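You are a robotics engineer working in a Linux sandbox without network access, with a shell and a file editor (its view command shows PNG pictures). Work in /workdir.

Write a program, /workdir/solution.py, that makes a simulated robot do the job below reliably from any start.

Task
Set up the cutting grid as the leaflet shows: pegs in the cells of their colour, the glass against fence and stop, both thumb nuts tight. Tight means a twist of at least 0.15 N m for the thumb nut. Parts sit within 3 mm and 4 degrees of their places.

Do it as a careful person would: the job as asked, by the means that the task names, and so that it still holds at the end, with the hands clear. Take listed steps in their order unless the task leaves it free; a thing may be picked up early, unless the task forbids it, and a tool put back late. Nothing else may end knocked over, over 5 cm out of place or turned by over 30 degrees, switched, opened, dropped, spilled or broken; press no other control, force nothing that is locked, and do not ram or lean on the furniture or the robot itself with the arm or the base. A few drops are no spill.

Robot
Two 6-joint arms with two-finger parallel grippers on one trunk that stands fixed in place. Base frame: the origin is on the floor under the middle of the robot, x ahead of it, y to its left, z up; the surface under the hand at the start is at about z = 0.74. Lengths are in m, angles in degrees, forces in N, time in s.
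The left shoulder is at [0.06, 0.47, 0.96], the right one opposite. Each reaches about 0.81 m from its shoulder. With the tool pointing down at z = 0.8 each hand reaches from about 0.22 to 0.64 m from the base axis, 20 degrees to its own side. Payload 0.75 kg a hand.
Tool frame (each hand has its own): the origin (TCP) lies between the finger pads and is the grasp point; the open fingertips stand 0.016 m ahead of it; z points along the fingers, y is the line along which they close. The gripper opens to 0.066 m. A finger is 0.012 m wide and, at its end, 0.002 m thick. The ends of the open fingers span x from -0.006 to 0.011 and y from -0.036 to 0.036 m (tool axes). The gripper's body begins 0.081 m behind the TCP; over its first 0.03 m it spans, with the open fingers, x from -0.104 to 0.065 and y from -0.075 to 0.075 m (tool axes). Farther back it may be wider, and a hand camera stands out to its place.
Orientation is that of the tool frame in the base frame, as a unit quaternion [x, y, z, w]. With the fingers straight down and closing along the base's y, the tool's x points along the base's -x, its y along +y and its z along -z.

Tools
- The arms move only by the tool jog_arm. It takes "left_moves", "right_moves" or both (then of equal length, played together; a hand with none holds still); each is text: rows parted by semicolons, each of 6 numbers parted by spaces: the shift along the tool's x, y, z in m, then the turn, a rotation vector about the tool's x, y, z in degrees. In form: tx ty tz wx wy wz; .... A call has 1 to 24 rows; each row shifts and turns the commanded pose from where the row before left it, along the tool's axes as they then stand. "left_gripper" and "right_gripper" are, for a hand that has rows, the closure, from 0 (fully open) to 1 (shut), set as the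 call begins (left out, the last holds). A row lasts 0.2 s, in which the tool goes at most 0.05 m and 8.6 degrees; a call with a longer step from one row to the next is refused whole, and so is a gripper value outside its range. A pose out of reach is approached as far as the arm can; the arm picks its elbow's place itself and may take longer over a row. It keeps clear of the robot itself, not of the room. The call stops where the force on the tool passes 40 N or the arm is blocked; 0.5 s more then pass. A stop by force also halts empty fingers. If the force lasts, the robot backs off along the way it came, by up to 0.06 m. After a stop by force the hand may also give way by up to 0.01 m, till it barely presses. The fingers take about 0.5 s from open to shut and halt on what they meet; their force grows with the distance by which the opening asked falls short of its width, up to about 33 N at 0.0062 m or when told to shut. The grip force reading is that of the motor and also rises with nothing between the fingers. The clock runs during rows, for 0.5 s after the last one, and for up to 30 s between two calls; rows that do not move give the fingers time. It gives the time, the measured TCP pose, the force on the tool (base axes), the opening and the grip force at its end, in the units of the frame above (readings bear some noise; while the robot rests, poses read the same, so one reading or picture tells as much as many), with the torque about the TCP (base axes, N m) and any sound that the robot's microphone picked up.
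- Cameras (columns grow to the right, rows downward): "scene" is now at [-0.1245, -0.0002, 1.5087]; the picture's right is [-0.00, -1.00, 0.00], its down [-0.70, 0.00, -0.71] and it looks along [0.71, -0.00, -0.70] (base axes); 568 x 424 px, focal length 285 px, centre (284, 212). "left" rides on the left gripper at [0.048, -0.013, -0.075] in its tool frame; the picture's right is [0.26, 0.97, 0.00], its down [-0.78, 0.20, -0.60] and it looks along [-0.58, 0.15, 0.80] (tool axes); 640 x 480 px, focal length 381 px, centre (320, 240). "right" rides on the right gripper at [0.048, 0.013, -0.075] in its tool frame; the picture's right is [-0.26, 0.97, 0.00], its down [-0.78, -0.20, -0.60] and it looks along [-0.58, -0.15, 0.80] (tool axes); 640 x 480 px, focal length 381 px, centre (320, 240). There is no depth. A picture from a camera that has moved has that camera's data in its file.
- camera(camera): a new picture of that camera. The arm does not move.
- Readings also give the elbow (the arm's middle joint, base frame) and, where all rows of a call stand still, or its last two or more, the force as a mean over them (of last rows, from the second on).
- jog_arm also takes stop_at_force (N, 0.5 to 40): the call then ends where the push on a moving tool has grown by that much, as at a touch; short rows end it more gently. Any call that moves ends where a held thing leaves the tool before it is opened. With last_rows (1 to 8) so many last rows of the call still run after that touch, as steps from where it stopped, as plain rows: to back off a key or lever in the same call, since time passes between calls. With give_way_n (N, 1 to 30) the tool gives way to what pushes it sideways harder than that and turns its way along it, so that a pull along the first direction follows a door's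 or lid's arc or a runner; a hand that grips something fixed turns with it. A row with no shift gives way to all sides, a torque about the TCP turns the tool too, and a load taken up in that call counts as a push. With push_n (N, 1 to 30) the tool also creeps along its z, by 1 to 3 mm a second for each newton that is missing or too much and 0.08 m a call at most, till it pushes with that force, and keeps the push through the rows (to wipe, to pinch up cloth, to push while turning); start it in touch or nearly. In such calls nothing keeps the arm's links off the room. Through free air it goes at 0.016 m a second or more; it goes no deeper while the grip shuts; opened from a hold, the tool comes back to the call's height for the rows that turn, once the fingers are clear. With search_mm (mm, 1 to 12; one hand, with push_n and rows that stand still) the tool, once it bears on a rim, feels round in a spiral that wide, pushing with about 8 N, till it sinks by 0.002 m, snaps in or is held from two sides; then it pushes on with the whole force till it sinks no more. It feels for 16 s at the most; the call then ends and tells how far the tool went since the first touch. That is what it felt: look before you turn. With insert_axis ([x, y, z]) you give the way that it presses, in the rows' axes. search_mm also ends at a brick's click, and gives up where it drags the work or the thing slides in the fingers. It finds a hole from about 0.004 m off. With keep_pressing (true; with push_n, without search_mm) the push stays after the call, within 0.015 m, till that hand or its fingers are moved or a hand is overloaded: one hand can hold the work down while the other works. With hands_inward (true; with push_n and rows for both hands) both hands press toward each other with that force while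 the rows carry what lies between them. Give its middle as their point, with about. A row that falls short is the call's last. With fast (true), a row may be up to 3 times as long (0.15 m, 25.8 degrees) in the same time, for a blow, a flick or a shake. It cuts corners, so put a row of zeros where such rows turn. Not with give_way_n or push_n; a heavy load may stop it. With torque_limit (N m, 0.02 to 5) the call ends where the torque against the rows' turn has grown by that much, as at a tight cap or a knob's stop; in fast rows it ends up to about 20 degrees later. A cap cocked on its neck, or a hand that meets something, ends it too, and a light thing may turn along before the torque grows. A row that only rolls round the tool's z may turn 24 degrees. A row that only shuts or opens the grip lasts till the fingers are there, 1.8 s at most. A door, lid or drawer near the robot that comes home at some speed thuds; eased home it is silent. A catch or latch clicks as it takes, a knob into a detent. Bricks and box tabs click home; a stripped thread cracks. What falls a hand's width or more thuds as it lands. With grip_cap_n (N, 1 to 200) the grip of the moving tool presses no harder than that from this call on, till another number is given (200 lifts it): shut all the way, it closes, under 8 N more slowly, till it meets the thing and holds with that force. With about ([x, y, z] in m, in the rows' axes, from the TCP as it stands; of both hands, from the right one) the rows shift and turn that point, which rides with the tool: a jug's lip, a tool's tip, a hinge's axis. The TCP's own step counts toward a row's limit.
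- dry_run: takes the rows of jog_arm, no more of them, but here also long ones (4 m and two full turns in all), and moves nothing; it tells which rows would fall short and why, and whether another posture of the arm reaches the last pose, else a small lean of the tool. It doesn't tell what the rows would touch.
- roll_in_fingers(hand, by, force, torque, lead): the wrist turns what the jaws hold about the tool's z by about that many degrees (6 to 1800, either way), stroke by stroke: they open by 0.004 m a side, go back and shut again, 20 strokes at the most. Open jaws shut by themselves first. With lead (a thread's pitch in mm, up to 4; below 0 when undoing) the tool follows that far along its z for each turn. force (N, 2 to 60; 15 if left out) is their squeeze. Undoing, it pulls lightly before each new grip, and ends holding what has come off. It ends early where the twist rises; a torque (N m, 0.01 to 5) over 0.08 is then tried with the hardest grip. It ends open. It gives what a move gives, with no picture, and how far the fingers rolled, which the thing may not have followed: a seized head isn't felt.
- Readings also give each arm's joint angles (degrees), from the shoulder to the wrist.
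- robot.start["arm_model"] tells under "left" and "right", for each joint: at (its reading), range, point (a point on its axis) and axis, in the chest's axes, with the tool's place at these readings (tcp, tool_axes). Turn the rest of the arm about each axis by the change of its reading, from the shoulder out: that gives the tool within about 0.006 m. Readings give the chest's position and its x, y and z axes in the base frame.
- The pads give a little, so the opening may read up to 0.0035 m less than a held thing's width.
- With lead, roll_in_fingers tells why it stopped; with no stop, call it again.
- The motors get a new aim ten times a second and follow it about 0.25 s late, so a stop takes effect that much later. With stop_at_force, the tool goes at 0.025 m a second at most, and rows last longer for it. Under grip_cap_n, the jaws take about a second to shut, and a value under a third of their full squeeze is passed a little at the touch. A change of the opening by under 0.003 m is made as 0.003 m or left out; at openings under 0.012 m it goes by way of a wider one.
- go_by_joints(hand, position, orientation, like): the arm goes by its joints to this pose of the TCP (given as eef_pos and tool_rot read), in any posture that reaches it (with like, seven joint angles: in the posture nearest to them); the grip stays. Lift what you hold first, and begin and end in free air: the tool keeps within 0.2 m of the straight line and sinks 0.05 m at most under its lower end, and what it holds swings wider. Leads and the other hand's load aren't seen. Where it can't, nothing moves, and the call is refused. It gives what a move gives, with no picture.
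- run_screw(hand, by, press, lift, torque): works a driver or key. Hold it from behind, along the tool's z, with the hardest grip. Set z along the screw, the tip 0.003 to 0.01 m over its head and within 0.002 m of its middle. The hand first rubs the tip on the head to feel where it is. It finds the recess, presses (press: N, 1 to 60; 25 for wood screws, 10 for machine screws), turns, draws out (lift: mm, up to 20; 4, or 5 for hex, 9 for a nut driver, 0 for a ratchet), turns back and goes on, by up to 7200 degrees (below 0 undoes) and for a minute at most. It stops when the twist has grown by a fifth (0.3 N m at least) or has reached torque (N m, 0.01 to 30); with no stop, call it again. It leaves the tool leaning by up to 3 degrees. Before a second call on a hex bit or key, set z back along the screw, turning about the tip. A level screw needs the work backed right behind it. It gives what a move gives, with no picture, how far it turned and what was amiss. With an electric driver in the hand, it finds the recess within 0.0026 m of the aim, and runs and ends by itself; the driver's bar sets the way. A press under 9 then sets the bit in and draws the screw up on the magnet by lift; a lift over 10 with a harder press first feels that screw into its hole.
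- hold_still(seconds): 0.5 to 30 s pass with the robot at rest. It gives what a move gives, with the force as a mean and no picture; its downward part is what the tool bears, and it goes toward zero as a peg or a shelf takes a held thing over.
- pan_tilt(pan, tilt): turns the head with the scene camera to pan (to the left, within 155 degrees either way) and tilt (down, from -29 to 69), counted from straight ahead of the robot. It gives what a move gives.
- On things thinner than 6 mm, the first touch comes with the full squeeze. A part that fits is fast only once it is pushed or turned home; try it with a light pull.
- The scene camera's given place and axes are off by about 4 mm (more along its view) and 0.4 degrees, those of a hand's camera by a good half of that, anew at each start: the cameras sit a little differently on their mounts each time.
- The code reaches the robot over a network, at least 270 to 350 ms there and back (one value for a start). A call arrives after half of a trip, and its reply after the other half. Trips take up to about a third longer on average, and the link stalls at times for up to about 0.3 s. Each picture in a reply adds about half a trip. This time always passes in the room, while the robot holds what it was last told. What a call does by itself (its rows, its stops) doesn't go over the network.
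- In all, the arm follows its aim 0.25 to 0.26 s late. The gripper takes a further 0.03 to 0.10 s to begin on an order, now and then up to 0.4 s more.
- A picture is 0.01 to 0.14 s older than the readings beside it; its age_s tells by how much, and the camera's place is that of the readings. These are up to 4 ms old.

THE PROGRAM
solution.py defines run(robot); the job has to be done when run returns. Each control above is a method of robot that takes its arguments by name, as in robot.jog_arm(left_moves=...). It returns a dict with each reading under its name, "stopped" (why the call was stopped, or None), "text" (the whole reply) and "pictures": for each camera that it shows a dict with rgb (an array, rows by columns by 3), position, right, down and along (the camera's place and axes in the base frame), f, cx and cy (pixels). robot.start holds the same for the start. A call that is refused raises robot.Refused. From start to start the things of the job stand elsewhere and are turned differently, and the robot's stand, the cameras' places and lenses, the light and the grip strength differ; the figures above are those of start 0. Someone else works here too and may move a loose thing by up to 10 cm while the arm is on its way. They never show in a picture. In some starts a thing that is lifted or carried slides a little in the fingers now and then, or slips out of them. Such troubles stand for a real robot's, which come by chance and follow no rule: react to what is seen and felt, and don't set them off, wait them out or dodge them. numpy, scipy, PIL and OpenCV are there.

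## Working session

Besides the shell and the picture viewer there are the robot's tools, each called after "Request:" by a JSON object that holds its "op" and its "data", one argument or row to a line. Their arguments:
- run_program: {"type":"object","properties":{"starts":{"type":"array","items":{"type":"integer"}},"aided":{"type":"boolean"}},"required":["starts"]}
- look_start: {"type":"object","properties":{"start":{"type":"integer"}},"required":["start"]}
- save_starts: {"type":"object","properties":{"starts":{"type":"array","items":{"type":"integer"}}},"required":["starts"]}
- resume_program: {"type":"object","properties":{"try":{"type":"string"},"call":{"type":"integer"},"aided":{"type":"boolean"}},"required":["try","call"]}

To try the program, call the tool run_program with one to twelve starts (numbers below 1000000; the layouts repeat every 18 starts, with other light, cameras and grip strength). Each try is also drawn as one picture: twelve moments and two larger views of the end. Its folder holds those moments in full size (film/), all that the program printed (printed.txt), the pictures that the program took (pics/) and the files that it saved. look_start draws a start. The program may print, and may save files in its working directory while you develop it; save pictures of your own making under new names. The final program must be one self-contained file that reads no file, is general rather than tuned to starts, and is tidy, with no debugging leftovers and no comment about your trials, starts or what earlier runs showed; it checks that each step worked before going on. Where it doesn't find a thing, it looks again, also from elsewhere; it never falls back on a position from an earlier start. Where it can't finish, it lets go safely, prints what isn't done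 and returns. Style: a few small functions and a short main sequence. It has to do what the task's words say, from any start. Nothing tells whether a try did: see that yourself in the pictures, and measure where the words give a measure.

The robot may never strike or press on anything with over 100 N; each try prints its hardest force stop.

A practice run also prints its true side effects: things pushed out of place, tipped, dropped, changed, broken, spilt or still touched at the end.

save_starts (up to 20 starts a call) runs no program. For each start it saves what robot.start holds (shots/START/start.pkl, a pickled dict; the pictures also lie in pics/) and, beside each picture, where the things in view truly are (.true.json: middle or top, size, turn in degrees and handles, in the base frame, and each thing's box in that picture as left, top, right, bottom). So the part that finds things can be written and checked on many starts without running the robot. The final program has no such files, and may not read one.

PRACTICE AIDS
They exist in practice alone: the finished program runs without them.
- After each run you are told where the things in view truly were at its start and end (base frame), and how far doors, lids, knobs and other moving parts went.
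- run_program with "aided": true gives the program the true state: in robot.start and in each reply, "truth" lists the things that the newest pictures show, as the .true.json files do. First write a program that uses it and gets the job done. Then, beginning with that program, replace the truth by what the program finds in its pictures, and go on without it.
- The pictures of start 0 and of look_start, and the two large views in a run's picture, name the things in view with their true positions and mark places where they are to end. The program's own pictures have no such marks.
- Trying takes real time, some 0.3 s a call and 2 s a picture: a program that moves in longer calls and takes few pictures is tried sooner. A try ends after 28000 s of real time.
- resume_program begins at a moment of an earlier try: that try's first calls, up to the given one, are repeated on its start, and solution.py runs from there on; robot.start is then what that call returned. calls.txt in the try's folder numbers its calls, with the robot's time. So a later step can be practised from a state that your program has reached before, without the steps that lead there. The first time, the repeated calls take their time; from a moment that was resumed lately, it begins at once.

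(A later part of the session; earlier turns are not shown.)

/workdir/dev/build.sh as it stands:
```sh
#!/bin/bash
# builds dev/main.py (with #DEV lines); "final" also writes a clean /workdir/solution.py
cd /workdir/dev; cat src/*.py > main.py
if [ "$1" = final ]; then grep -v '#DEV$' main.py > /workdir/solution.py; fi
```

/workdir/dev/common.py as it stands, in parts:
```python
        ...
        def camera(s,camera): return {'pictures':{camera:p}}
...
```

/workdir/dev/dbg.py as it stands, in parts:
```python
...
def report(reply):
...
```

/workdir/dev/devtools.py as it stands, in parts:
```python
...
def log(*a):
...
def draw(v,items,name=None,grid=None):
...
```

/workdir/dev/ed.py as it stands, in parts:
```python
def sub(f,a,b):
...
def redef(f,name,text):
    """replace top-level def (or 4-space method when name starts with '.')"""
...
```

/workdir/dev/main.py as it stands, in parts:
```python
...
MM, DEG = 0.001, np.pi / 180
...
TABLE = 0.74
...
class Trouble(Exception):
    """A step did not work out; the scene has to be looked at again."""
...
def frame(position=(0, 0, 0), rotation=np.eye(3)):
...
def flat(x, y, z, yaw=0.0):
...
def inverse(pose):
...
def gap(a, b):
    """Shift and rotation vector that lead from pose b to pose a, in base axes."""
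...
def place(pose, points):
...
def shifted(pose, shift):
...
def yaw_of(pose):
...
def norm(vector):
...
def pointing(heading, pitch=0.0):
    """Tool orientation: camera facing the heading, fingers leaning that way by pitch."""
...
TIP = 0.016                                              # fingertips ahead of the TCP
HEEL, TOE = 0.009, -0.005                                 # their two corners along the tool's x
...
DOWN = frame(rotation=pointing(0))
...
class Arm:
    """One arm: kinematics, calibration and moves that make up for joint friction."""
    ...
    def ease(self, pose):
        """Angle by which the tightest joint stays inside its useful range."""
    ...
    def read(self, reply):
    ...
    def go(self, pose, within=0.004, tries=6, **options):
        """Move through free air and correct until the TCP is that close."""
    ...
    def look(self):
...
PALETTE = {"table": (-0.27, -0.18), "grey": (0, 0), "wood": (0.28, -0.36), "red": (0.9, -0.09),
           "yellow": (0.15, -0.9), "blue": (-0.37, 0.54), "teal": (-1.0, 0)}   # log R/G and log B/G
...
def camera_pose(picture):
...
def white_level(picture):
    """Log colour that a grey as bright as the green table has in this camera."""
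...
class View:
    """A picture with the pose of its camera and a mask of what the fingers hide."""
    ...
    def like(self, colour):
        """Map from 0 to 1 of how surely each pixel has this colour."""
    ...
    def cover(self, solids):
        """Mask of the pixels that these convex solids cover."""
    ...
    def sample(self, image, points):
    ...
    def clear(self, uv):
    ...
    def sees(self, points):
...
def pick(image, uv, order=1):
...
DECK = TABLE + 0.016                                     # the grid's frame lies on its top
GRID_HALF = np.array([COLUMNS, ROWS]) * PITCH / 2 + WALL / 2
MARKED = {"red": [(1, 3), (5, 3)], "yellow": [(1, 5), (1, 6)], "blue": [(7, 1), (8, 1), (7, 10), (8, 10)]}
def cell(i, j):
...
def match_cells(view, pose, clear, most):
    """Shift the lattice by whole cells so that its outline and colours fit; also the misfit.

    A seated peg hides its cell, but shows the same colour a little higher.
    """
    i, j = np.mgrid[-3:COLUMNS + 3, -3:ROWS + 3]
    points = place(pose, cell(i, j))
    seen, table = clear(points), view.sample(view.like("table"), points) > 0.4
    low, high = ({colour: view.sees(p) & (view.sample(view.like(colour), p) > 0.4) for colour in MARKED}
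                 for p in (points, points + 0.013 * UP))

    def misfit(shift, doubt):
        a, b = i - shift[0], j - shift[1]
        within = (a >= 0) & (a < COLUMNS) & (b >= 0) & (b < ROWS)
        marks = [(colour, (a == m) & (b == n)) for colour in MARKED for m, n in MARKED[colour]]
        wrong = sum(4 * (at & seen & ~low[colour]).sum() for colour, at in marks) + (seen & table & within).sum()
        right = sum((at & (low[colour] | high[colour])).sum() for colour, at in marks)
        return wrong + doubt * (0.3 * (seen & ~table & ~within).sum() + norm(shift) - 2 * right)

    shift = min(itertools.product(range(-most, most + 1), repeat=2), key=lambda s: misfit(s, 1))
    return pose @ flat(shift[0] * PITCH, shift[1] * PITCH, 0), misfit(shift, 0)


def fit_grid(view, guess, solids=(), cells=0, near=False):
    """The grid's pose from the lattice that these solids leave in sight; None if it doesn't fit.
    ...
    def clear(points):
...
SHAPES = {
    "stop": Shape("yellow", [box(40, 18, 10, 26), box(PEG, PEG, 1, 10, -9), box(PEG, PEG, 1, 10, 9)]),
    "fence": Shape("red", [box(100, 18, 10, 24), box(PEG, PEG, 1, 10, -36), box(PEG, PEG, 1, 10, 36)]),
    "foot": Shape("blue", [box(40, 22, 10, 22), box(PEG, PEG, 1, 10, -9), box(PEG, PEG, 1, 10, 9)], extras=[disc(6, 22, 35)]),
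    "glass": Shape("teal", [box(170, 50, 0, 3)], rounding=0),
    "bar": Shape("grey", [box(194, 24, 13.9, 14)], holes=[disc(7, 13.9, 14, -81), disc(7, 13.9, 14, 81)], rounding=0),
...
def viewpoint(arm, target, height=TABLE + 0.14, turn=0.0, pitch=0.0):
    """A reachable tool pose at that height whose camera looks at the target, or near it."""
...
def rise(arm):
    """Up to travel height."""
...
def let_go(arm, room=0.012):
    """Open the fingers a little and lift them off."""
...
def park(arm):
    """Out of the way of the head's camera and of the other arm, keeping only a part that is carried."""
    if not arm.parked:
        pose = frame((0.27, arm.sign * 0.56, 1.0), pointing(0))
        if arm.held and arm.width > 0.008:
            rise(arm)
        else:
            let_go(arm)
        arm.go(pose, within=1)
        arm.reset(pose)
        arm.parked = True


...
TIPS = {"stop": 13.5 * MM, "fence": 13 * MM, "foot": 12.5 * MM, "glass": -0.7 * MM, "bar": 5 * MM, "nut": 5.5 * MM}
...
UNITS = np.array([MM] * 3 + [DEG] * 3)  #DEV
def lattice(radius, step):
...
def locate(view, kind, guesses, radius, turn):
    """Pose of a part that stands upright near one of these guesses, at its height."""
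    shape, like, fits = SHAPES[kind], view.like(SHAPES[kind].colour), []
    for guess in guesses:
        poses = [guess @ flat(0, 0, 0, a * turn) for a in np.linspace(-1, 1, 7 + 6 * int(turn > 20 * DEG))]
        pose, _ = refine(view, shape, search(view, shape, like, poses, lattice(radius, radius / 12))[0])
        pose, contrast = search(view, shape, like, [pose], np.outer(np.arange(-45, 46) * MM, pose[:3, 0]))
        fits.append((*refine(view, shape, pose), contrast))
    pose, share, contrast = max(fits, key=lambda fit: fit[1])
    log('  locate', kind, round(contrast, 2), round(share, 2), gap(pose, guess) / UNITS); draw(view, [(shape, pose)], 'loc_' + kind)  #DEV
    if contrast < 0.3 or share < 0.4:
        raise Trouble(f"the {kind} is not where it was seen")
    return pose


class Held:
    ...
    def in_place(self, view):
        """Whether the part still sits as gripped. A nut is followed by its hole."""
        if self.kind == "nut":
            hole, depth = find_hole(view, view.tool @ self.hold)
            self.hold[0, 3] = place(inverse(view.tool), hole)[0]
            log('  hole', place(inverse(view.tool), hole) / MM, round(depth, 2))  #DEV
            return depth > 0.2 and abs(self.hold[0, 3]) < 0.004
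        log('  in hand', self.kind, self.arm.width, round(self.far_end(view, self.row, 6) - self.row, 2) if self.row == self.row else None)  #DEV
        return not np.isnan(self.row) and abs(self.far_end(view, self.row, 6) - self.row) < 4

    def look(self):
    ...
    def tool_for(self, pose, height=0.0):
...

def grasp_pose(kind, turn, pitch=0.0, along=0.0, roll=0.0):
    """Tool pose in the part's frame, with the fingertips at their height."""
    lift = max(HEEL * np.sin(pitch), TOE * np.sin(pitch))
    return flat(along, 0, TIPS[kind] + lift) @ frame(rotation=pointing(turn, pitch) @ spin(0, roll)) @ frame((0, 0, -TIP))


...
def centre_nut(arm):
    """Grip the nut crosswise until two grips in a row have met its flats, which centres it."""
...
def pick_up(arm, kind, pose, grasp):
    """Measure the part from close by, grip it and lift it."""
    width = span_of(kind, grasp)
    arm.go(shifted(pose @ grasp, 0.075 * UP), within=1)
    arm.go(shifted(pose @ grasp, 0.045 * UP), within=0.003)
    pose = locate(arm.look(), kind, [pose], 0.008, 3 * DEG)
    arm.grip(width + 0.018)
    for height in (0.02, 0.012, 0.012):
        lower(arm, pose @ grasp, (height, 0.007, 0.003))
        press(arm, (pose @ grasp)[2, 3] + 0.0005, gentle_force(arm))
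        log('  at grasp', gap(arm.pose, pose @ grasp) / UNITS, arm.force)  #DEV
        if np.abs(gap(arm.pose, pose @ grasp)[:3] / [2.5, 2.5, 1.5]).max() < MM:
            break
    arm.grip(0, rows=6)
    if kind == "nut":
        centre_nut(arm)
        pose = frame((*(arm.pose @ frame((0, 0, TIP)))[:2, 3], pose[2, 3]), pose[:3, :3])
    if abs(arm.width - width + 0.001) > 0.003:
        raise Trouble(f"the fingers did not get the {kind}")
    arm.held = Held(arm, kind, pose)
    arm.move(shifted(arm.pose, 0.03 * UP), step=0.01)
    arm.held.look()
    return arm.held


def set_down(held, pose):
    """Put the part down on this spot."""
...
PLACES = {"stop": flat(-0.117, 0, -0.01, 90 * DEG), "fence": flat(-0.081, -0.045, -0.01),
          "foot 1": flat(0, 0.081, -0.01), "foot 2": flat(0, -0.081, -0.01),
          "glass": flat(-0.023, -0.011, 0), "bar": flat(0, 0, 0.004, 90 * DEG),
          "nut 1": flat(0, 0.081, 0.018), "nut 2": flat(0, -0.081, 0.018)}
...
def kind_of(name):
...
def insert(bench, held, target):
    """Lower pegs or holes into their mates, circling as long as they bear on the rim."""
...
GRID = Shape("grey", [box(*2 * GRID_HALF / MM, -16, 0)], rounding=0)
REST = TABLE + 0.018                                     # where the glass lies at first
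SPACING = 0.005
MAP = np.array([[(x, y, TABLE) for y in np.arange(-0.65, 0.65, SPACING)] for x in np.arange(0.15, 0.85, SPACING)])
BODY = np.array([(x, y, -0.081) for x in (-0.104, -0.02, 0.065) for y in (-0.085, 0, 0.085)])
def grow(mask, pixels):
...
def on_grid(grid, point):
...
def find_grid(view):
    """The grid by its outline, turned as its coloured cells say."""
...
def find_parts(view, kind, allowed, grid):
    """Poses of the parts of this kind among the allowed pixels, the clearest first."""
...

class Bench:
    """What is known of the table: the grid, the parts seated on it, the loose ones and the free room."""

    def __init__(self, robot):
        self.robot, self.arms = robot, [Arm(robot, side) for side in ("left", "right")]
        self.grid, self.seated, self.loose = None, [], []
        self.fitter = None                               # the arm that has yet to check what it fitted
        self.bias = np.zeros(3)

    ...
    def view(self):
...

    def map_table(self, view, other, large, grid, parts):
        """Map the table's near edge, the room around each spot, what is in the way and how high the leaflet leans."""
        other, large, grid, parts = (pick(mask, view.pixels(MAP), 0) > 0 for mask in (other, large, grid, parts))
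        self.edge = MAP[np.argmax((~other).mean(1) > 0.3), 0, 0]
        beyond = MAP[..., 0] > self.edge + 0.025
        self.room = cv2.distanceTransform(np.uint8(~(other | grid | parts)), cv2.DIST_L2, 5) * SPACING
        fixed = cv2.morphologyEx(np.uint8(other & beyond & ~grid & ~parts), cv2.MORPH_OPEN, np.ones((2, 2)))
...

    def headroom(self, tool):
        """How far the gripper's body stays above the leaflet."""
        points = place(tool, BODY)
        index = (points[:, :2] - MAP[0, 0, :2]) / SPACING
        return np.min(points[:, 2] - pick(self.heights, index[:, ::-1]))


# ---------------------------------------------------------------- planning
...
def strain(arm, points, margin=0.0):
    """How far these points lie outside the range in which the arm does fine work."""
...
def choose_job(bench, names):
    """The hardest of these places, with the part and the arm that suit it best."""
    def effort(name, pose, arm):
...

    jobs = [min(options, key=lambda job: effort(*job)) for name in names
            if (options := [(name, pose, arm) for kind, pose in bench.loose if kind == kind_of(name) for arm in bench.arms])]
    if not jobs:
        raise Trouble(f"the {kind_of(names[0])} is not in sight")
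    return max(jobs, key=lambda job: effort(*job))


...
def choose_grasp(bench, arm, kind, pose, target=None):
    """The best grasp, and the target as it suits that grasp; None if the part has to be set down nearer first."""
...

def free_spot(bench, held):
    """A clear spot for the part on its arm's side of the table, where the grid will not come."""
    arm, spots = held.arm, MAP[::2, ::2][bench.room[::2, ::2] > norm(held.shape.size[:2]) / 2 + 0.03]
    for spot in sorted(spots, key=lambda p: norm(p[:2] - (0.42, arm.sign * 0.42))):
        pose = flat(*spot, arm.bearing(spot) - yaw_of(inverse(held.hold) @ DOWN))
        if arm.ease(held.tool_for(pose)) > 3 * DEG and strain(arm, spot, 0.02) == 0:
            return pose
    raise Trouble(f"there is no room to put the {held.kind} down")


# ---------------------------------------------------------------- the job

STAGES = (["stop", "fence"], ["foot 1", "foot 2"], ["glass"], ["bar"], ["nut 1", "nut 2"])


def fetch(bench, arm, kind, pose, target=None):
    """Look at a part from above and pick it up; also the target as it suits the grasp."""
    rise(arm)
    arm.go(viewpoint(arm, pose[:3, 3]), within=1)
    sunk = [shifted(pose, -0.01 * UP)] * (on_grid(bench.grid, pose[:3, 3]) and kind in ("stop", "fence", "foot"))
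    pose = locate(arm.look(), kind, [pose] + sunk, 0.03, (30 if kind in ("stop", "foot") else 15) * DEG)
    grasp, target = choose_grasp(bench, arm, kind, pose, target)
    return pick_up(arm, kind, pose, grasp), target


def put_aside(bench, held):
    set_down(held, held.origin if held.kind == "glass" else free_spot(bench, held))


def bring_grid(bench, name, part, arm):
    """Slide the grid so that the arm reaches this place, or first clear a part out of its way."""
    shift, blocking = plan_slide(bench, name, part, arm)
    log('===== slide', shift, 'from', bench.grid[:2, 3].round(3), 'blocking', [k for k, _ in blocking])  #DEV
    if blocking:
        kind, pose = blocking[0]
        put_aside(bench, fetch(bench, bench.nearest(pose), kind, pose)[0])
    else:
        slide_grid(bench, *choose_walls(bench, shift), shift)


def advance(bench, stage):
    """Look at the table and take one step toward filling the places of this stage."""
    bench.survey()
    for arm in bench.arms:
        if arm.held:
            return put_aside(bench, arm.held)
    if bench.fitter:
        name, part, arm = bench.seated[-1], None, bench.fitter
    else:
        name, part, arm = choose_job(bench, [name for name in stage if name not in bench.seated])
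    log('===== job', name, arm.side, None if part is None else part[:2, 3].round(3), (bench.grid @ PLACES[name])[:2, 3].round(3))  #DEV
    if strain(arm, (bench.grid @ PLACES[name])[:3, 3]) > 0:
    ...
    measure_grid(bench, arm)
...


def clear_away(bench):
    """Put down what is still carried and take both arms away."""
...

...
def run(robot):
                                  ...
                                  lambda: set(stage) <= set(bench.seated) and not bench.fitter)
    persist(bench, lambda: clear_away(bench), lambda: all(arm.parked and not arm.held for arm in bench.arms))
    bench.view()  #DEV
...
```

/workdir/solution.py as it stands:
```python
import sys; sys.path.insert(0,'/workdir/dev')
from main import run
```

View /workdir/dev/v.png

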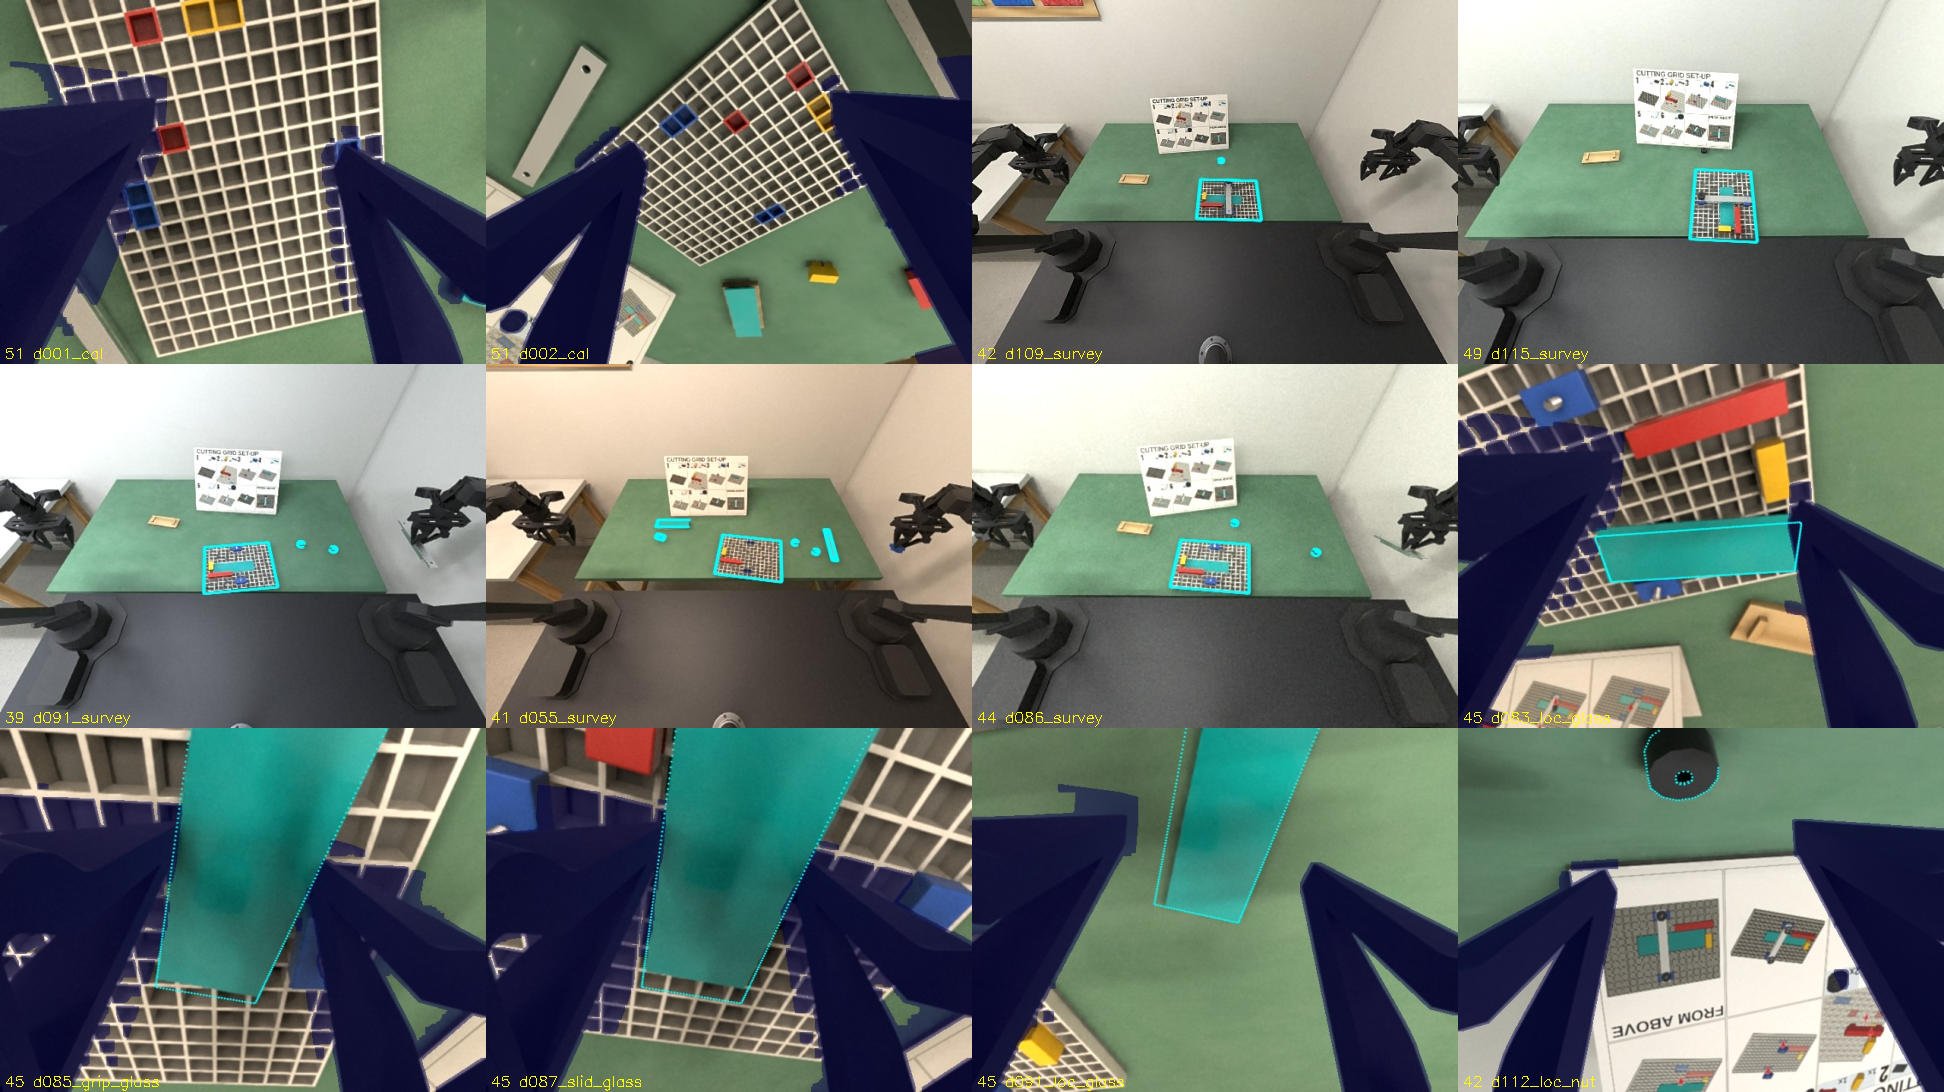

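```bash
cd /workdir/dev; cat > t30.py <<'EOF'
import sys,pickle,glob; sys.path.insert(0,'/workdir/dev')
from main import *
import devtools; devtools.ON[0]=False
np.set_printoptions(suppress=True,precision=2,linewidth=200)
def load(f):
    raw,poses,grid=pickle.load(open(f,'rb')); return View(*raw),poses,grid
if __name__=='__main__':
  G=flat(.386,.072,DECK,-6*DEG)
  for n in (1,2,3):
    v,_,_=load('/workdir/runs/052_start51/d%03d.pk'%n)
    import main
    old=main.match_cells
    def mc(view,pose,clear,most):
        r=old(view,pose,clear,most); pose=r[0]
        for c in MARKED:
            for ij in MARKED[c]:
                p=place(pose,cell(*ij))[None]
                print(c,ij,clear(p),view.sample(view.rgb,p),view.sample(view.light,p),view.sample(view.like(c),p),{k:round(float(view.sample(u,p)[0]),2) for k,u in view.unlike.items() if view.sample(u,p)[0]<.6})
        print(r[1]); return r
    main.match_cells=mc; fit_grid(v,G,cells=3); main.match_cells=old
EOF
python t30.py
```

```text
red (1, 3) [ True] [[71.32 31.06 26.39]] [-0.89] [1.] {'wood': 0.49, 'red': 0.27}
red (5, 3) [ True] [[60.57 20.77 17.45]] [-1.14] [1.] {'red': 0.13}
yellow (1, 5) [ True] [[89.39 66.83 33.12]] [-0.54] [0.] {'table': 0.56, 'grey': 0.53, 'wood': 0.16, 'yellow': 0.41}
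yellow (1, 6) [ True] [[87.74 65.71 31.26]] [-0.57] [0.] {'table': 0.58, 'grey': 0.56, 'wood': 0.19, 'yellow': 0.38}
blue (7, 1) [ True] [[10.45 19.59 38.92]] [-1.39] [1.] {'blue': 0.14}
blue (8, 1) [ True] [[12.78 19.25 39.14]] [-1.35] [1.] {'blue': 0.12}
blue (7, 10) [False] [[26.7  24.88 19.43]] [-1.3] [0.] {'table': 0.27, 'grey': 0.08, 'wood': 0.41}
blue (8, 10) [False] [[27.32 24.51 20.74]] [-1.28] [0.] {'table': 0.32, 'grey': 0.02, 'wood': 0.43}
8.0
red (1, 3) [ True] [[62.55 33.65 29.51]] [-0.52] [0.49] {'grey': 0.49, 'wood': 0.41, 'red': 0.41}
red (5, 3) [ True] [[56.31 22.04 18.35]] [-0.77] [1.] {'wood': 0.55, 'red': 0.18}
yellow (1, 5) [ True] [[73.32 56.74 26.14]] [-0.35] [0.] {'table': 0.59, 'grey': 0.58, 'wood': 0.2, 'yellow': 0.36}
yellow (1, 6) [ True] [[73.02 55.81 25.7 ]] [-0.36] [0.] {'table': 0.6, 'grey': 0.58, 'wood': 0.2, 'yellow': 0.36}
blue (7, 1) [ True] [[18.05 26.14 44.73]] [-0.8] [1.] {'blue': 0.07}
blue (8, 1) [ True] [[20.57 29.89 50.82]] [-0.7] [1.] {'blue': 0.05}
blue (7, 10) [ True] [[ 1.79  5.17 22.15]] [-1.63] [1.] {'blue': 0.39}
blue (8, 10) [ True] [[ 1.31  4.59 21.88]] [-1.66] [1.] {'blue': 0.42}
8.0
red (1, 3) [ True] [[68.5  37.9  34.08]] [-0.42] [0.44] {'grey': 0.48, 'wood': 0.42, 'red': 0.43}
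red (5, 3) [ True] [[58.27 28.83 25.43]] [-0.61] [0.88] {'grey': 0.55, 'wood': 0.45, 'red': 0.36}
yellow (1, 5) [ True] [[83.02 64.76 29.18]] [-0.25] [0.11] {'wood': 0.23, 'yellow': 0.33}
yellow (1, 6) [ True] [[76.3  58.79 26.49]] [-0.33] [0.04] {'wood': 0.22, 'yellow': 0.34}
blue (7, 1) [ True] [[19.16 24.7  41.01]] [-0.82] [1.] {'grey': 0.55, 'blue': 0.16}
blue (8, 1) [ True] [[34.58 41.2  59.76]] [-0.43] [1.] {'grey': 0.45, 'blue': 0.23}
blue (7, 10) [ True] [[ 1.84  7.35 29.35]] [-1.51] [1.] {'blue': 0.46}
blue (8, 10) [ True] [[ 1.95  7.36 29.03]] [-1.5] [1.] {'blue': 0.45}
8.0
```

```bash
cd /workdir/dev && python - <<'EOF'
from ed import *
redef('c','.like','''
    def like(self, colour, rivals=PALETTE):
        """Map from 0 to 1 of how surely each pixel has this colour and not a rival one."""
        rival = np.min([self.unlike[name] for name in rivals if name != colour], 0)
        return np.clip(0.5 + 4 * (rival - self.unlike[colour]), 0, 1)
''')
sub('d','''    low, high = ({colour: view.sees(p) & (view.sample(view.like(colour), p) > 0.4) for colour in MARKED}
''','''    likes = {colour: view.like(colour, ["grey", "table", "teal", *MARKED]) for colour in MARKED}
    low, high = ({colour: view.sees(p) & (view.sample(likes[colour], p) > 0.4) for colour in MARKED}
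''')
sub('g','np.outer(np.arange(-45, 46) * MM, pose[:3, 0]))','np.outer(np.linspace(-0.25, 0.25, 91) * shape.size[0], pose[:3, 0]))')
redef('g','grasp_pose','''
def grasp_pose(kind, turn, pitch=0.0, along=0.0):
    """Tool pose in the part's frame, with the lower corner of the fingertips at its height."""
    lift = max(HEEL * np.sin(pitch), TOE * np.sin(pitch))
    tips = frame((0.008 * np.sin(pitch), 0, TIPS[kind] + lift), pointing(0, pitch))
    return flat(along, 0, 0, turn) @ tips @ frame((0, 0, -TIP))
''')
sub('g','''    if kind == "nut":
        centre_nut(arm)''','''    if kind == "nut" and grasp[2, 2] < -0.999:
        centre_nut(arm)''')
sub('g','''        return not np.isnan(self.row) and abs(''','''        return abs(self.row) < 7 and abs(''')
redef('k','free_spot','''
def free_spot(bench, held):
    """A clear spot within good reach on the arm's side of the table, off the grid's way."""
    arm, (length, width, _) = held.arm, held.shape.size
    spots, spine = MAP[::3, ::3].reshape(-1, 3), np.outer(np.linspace(-0.5, 0.5, 9), (length - width, 0, 0))
    costs = (norm(spots[:, :2] - (0.42, arm.sign * 0.48)) + 3 * strain(arm, spots, 0.02)
             + np.maximum(0.12 - (np.abs(place(inverse(bench.grid), spots)[:, :2]) - GRID_HALF).max(1), 0))
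    options = []
    for heading in range(-90, 91, 15):
        turned = flat(0, 0, 0, heading * DEG - yaw_of(inverse(held.hold) @ DOWN))
        rooms = on_map(bench.room, spots[:, None] + place(turned, spine)).min(1) - width / 2
        options += [(cost + 10 * max(0.035 - room, 0) + abs(heading) / 2000, shifted(turned, spot))
                    for spot, cost, room in zip(spots, costs, rooms) if room > 0.012 and cost < 0.6]
    for _, pose in sorted(options, key=lambda option: option[0]):
        if arm.ease(held.tool_for(pose)) > 3 * DEG and bench.headroom(held.tool_for(pose)) > 0.03:
            return pose
    return held.origin
''')
redef('k','put_aside','''
def put_aside(bench, held):
    """Put the part on a free spot, or the glass back on its rest."""
    rested = held.kind == "glass" and held.origin[2, 3] > REST - MM
    log('===== aside', held.kind, rested, None if rested else free_spot(bench, held)[:2, 3])  #DEV
    set_down(held, held.origin if rested else free_spot(bench, held))


def empty_hands(bench):
    """Put down what is still carried and take both arms away."""
    for arm in bench.arms:
        if arm.held and arm.width > 0.008:
            put_aside(bench, arm.held)
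        park(arm)
''')
redef('k','clear_away','')
sub('k','lambda: clear_away(bench), lambda: all(arm.parked and not arm.held for arm in bench.arms))','lambda: empty_hands(bench), lambda: all(arm.parked for arm in bench.arms))')
sub('k','''    bench.survey()
    for arm in bench.arms:
        if arm.held:
            return put_aside(bench, arm.held)
    if bench.fitter:
        name, part, arm = bench.seated[-1], None, bench.fitter
    else:
        name, part, arm = choose_job(bench, [name for name in stage if name not in bench.seated])
''','''    empty_hands(bench)
    bench.survey()
    if bench.fitter:
        name, part, arm = bench.seated[-1], None, bench.fitter
    else:
        name, part, arm = choose_job(bench, [name for name in stage if name not in bench.seated])
''')
sub('k','''    jobs = [min(options, key=lambda job: effort(*job)) for name in names
            if (options := [(name, pose, arm) for kind, pose in bench.loose if kind == kind_of(name) for arm in bench.arms])]
    if not jobs:
        raise Trouble(f"the {kind_of(names[0])} is not in sight")
''','''    if not any(kind == kind_of(name) for kind, _ in bench.loose for name in names):
        bench.scan(kind_of(names[0]))
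    jobs = [min(options, key=lambda job: effort(*job)) for name in names
            if (options := [(name, pose, arm) for kind, pose in bench.loose if kind == kind_of(name) for arm in bench.arms])]
''')
redef('k','fetch','''
def fetch(bench, arm, kind, pose, target=None):
    """Look at a part from above and pick it up; also the target as it suits the grasp."""
    heights = [DECK] + [DECK - 0.01] * (kind in ("stop", "fence", "foot")) if on_grid(bench.grid, pose[:3, 3]) else (
        [TABLE] + [REST] * (kind == "glass"))
    sight = pose[:3, 3] - bench.eye
    guesses = [shifted(pose, sight * (height - pose[2, 3]) / sight[2]) for height in heights]
    rise(arm)
    arm.go(viewpoint(arm, pose[:3, 3]), within=1)
    bench.doubted.append(pose[:3, 3])
    pose = locate(arm.look(), kind, guesses, 0.03, (30 if kind in ("stop", "foot") else 15) * DEG)
    bench.doubted.pop()
    grasp, target = choose_grasp(bench, arm, kind, pose, target)
    return pick_up(arm, kind, pose, grasp), target
''')
sub('f','''    """Out of the way of the head's camera and of the other arm, keeping only a part that is carried."""''','''    """Open the hand and take it out of the way of the head's camera and of the other arm."""''')
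sub('f','''        if arm.held and arm.width > 0.008:
            rise(arm)
        else:
            let_go(arm)
''','''        let_go(arm)
''')
s=open('src/j_scene.py').read()
a=s.index('class Bench')
s=s[:a]+'''def on_map(layer, points):
    return pick(layer, (points[..., 1::-1] - MAP[0, 0, 1::-1]) / SPACING)


class Bench:
    """What is known of the table: the grid, the parts seated on it, the loose ones and the free room."""

    def __init__(self, robot):
        self.robot, self.arms = robot, [Arm(robot, side) for side in ("left", "right")]
        self.grid, self.seated, self.loose = None, [], []
        self.fitter = None                               # the arm that has yet to check what it fitted
        self.doubted = []                                # spots where a closer look showed no part
        self.bias = np.zeros(3)

    def solids(self, kinds=SHAPES):
        return [place(self.grid @ PLACES[name], solid) for name in self.seated if kind_of(name) in kinds
                for solid in SHAPES[kind_of(name)].solids]

    def marks(self):
        return [place(self.grid, cell(*ij) + lattice(0.01, 0.02)) for cells in MARKED.values() for ij in cells]

    def nearest(self, pose):
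        return min(self.arms, key=lambda arm: norm(pose[:3, 3] - arm.shoulder))

    def view(self):
        for arm in self.arms:
            park(arm)
        reply = self.robot.camera(camera="scene")
        picture = reply["pictures"]["scene"]
        import dbg; dbg.report(reply)  #DEV
        return View(picture, shifted(camera_pose(picture), self.bias), white_level(picture))

    def calibrate(self):
        """Calibrate the arms on the grid, and the head's camera on what they measured."""
        seen = find_grid(self.view())
        self.grid = calibrate(self.arms, seen)
        self.bias += self.grid[:3, 3] - seen[:3, 3]

    def parts_in(self, view, kind, allowed):
        self.eye = view.camera[:3, 3]
        return [(kind, pose) for pose in find_parts(view, kind, allowed, self.grid)
                if sum(norm((pose[:3, 3] - spot)[:2]) < 0.012 for spot in self.doubted) < 2]

    def survey(self):
        """Find the grid and the loose parts in the head's picture."""
        view = self.view()
        seen = find_grid(view)
        log('  survey', (gap(seen, self.grid) / UNITS)[[0, 1, 5]])  #DEV
        if norm(place(seen, GRID.solids[0]) - place(self.grid, GRID.solids[0])).max() > 0.018:
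            self.grid = seen
        grid, seated = view.cover([place(self.grid, GRID.solids[0])]), view.cover(self.solids())
        other = cv2.morphologyEx(np.uint8(view.like("table") < 0.5), cv2.MORPH_CLOSE, np.ones((3, 3)))
        disk = cv2.getStructuringElement(cv2.MORPH_ELLIPSE, (int(view.focal * 0.075) | 1,) * 2)
        large = cv2.morphologyEx(other, cv2.MORPH_OPEN, disk)
        allowed = (grow(large, 1) <= grid) & (view.cover(self.marks()) + grow(seated, 1) == 0)
        missing = [kind_of(name) for name in PLACES if name not in self.seated]
        self.loose = [part for kind in SHAPES if kind in missing
                      for part in self.parts_in(view, kind, allowed)[:missing.count(kind)]]
        parts = view.cover([place(pose, solid) for kind, pose in self.loose if kind != "glass" for solid in SHAPES[kind].solids])
        self.map_table(view, other, large, grow(grid | seated, 3), grow(parts, 3))
        draw(view, [(SHAPES[k], p) for k, p in self.loose] + [(GRID, self.grid)], 'survey')  #DEV

    def scan(self, kind):
        """Look for a part all over the table with the hands' cameras."""
        for arm in self.arms:
            for x, y in ((0.35, 0.45), (0.58, 0.35), (0.58, 0.05), (0.33, 0.1)):
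                arm.go(viewpoint(arm, np.array([x, arm.sign * y, TABLE]), TABLE + 0.2), within=1)
                view = arm.look()
                allowed = view.hidden + grow(view.cover(self.marks() + self.solids([kind])), 5) == 0
                found = [(kind, pose) for _, pose in self.parts_in(view, kind, allowed)
                         if pose[0, 3] > self.edge and on_map(self.heights, pose[None, :3, 3]) < TABLE + 0.03]
                draw(view, [(SHAPES[k], p) for k, p in found], 'scan')  #DEV
                if found:
                    self.loose += found[:1]
                    return park(arm)
            park(arm)
        raise Trouble(f"the {kind} is not in sight")

'''+s[s.index('    def map_table'):]
a=s.index('        points = place(tool, BODY)')
s=s[:a]+'''        points = place(tool, BODY)
        return np.min(points[:, 2] - on_map(self.heights, points))


'''
open('src/j_scene.py','w').write(s)
EOF
./build.sh; cat > t31.py <<'EOF'
from t30 import *
G=flat(.386,.072,DECK,-6*DEG)
for n in (1,2,3): print(fit_grid(load('/workdir/runs/052_start51/d%03d.pk'%n)[0],G,cells=3) is not None)
devtools.ON[0]=True
import main; main.log=print; main.draw=lambda *a:None
for r,n in (('45',90),('45',94),('45',91),('45',78),('46',None),('47',None),('52',None)):
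    f='/workdir/runs/052_start%s/d%03d.pk'%(r,n) if n else sorted(glob.glob('/workdir/runs/052_start%s/*loc_glass.jpg'%r))[0][:-14]+'.pk'
    v,(p,),_=load(f); print(f,p[:3,3])
    s=p[:3,3]-v.camera[:3,3]
    for h in (TABLE,REST):
        try: locate(v,'glass',[shifted(p,s*(h-p[2,3])/s[2])],.03,15*DEG)
        except Trouble as e: print(e)
EOF
python t31.py
```

```text
True
True
True
/workdir/runs/052_start45/d090.pk [0.25 0.5  0.76]
  locate glass 0.96 0.68 [ 8.3 -0.7 -0.  -0.   0.   0. ]
  locate glass 0.96 0.96 [ 0. -0.  0.  0. -0. -0.]
/workdir/runs/052_start45/d094.pk [0.25 0.5  0.76]
  locate glass 0.96 0.81 [ 8.46 -0.35 -0.   -0.    0.    0.4 ]
  locate glass 0.66 0.66 [ 0. -0.  0.  0. -0. -0.]
/workdir/runs/052_start45/d091.pk [0.25 0.51 0.76]
  locate glass 1.0 1.0 [12.   -1.14 -0.   -0.    0.    0.02]
  locate glass 0.61 0.61 [ 0. -0.  0.  0. -0.  0.]
/workdir/runs/052_start45/d078.pk [0.66 0.35 0.76]
  locate glass 0.69 0.39 [ 3.68  7.37  0.   -0.   -0.   -1.96]
the glass is not where it was seen
  locate glass 1.0 0.96 [ 0.  0. -0.  0.  0. -0.]
/workdir/runs/052_start46/d053.pk [0.62 0.25 0.76]
  locate glass 0.56 0.5 [ 0.18 -8.09  0.   -0.   -0.    0.03]
  locate glass 1.0 0.86 [ 0.  0. -0. -0.  0. -0.]
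/workdir/runs/052_start47/d059.pk [0.57 0.37 0.76]
  locate glass 0.66 0.48 [ 0.04 -7.98  0.   -0.   -0.    0.12]
  locate glass 1.0 0.68 [ 0.  0. -0. -0.  0. -0.]
/workdir/runs/052_start52/d055.pk [0.48 0.32 0.76]
  locate glass 0.62 0.48 [ 0.3  -7.83  0.   -0.   -0.    0.53]
  locate glass 1.0 0.8 [-0. -0. -0. -0.  0.  0.]
```

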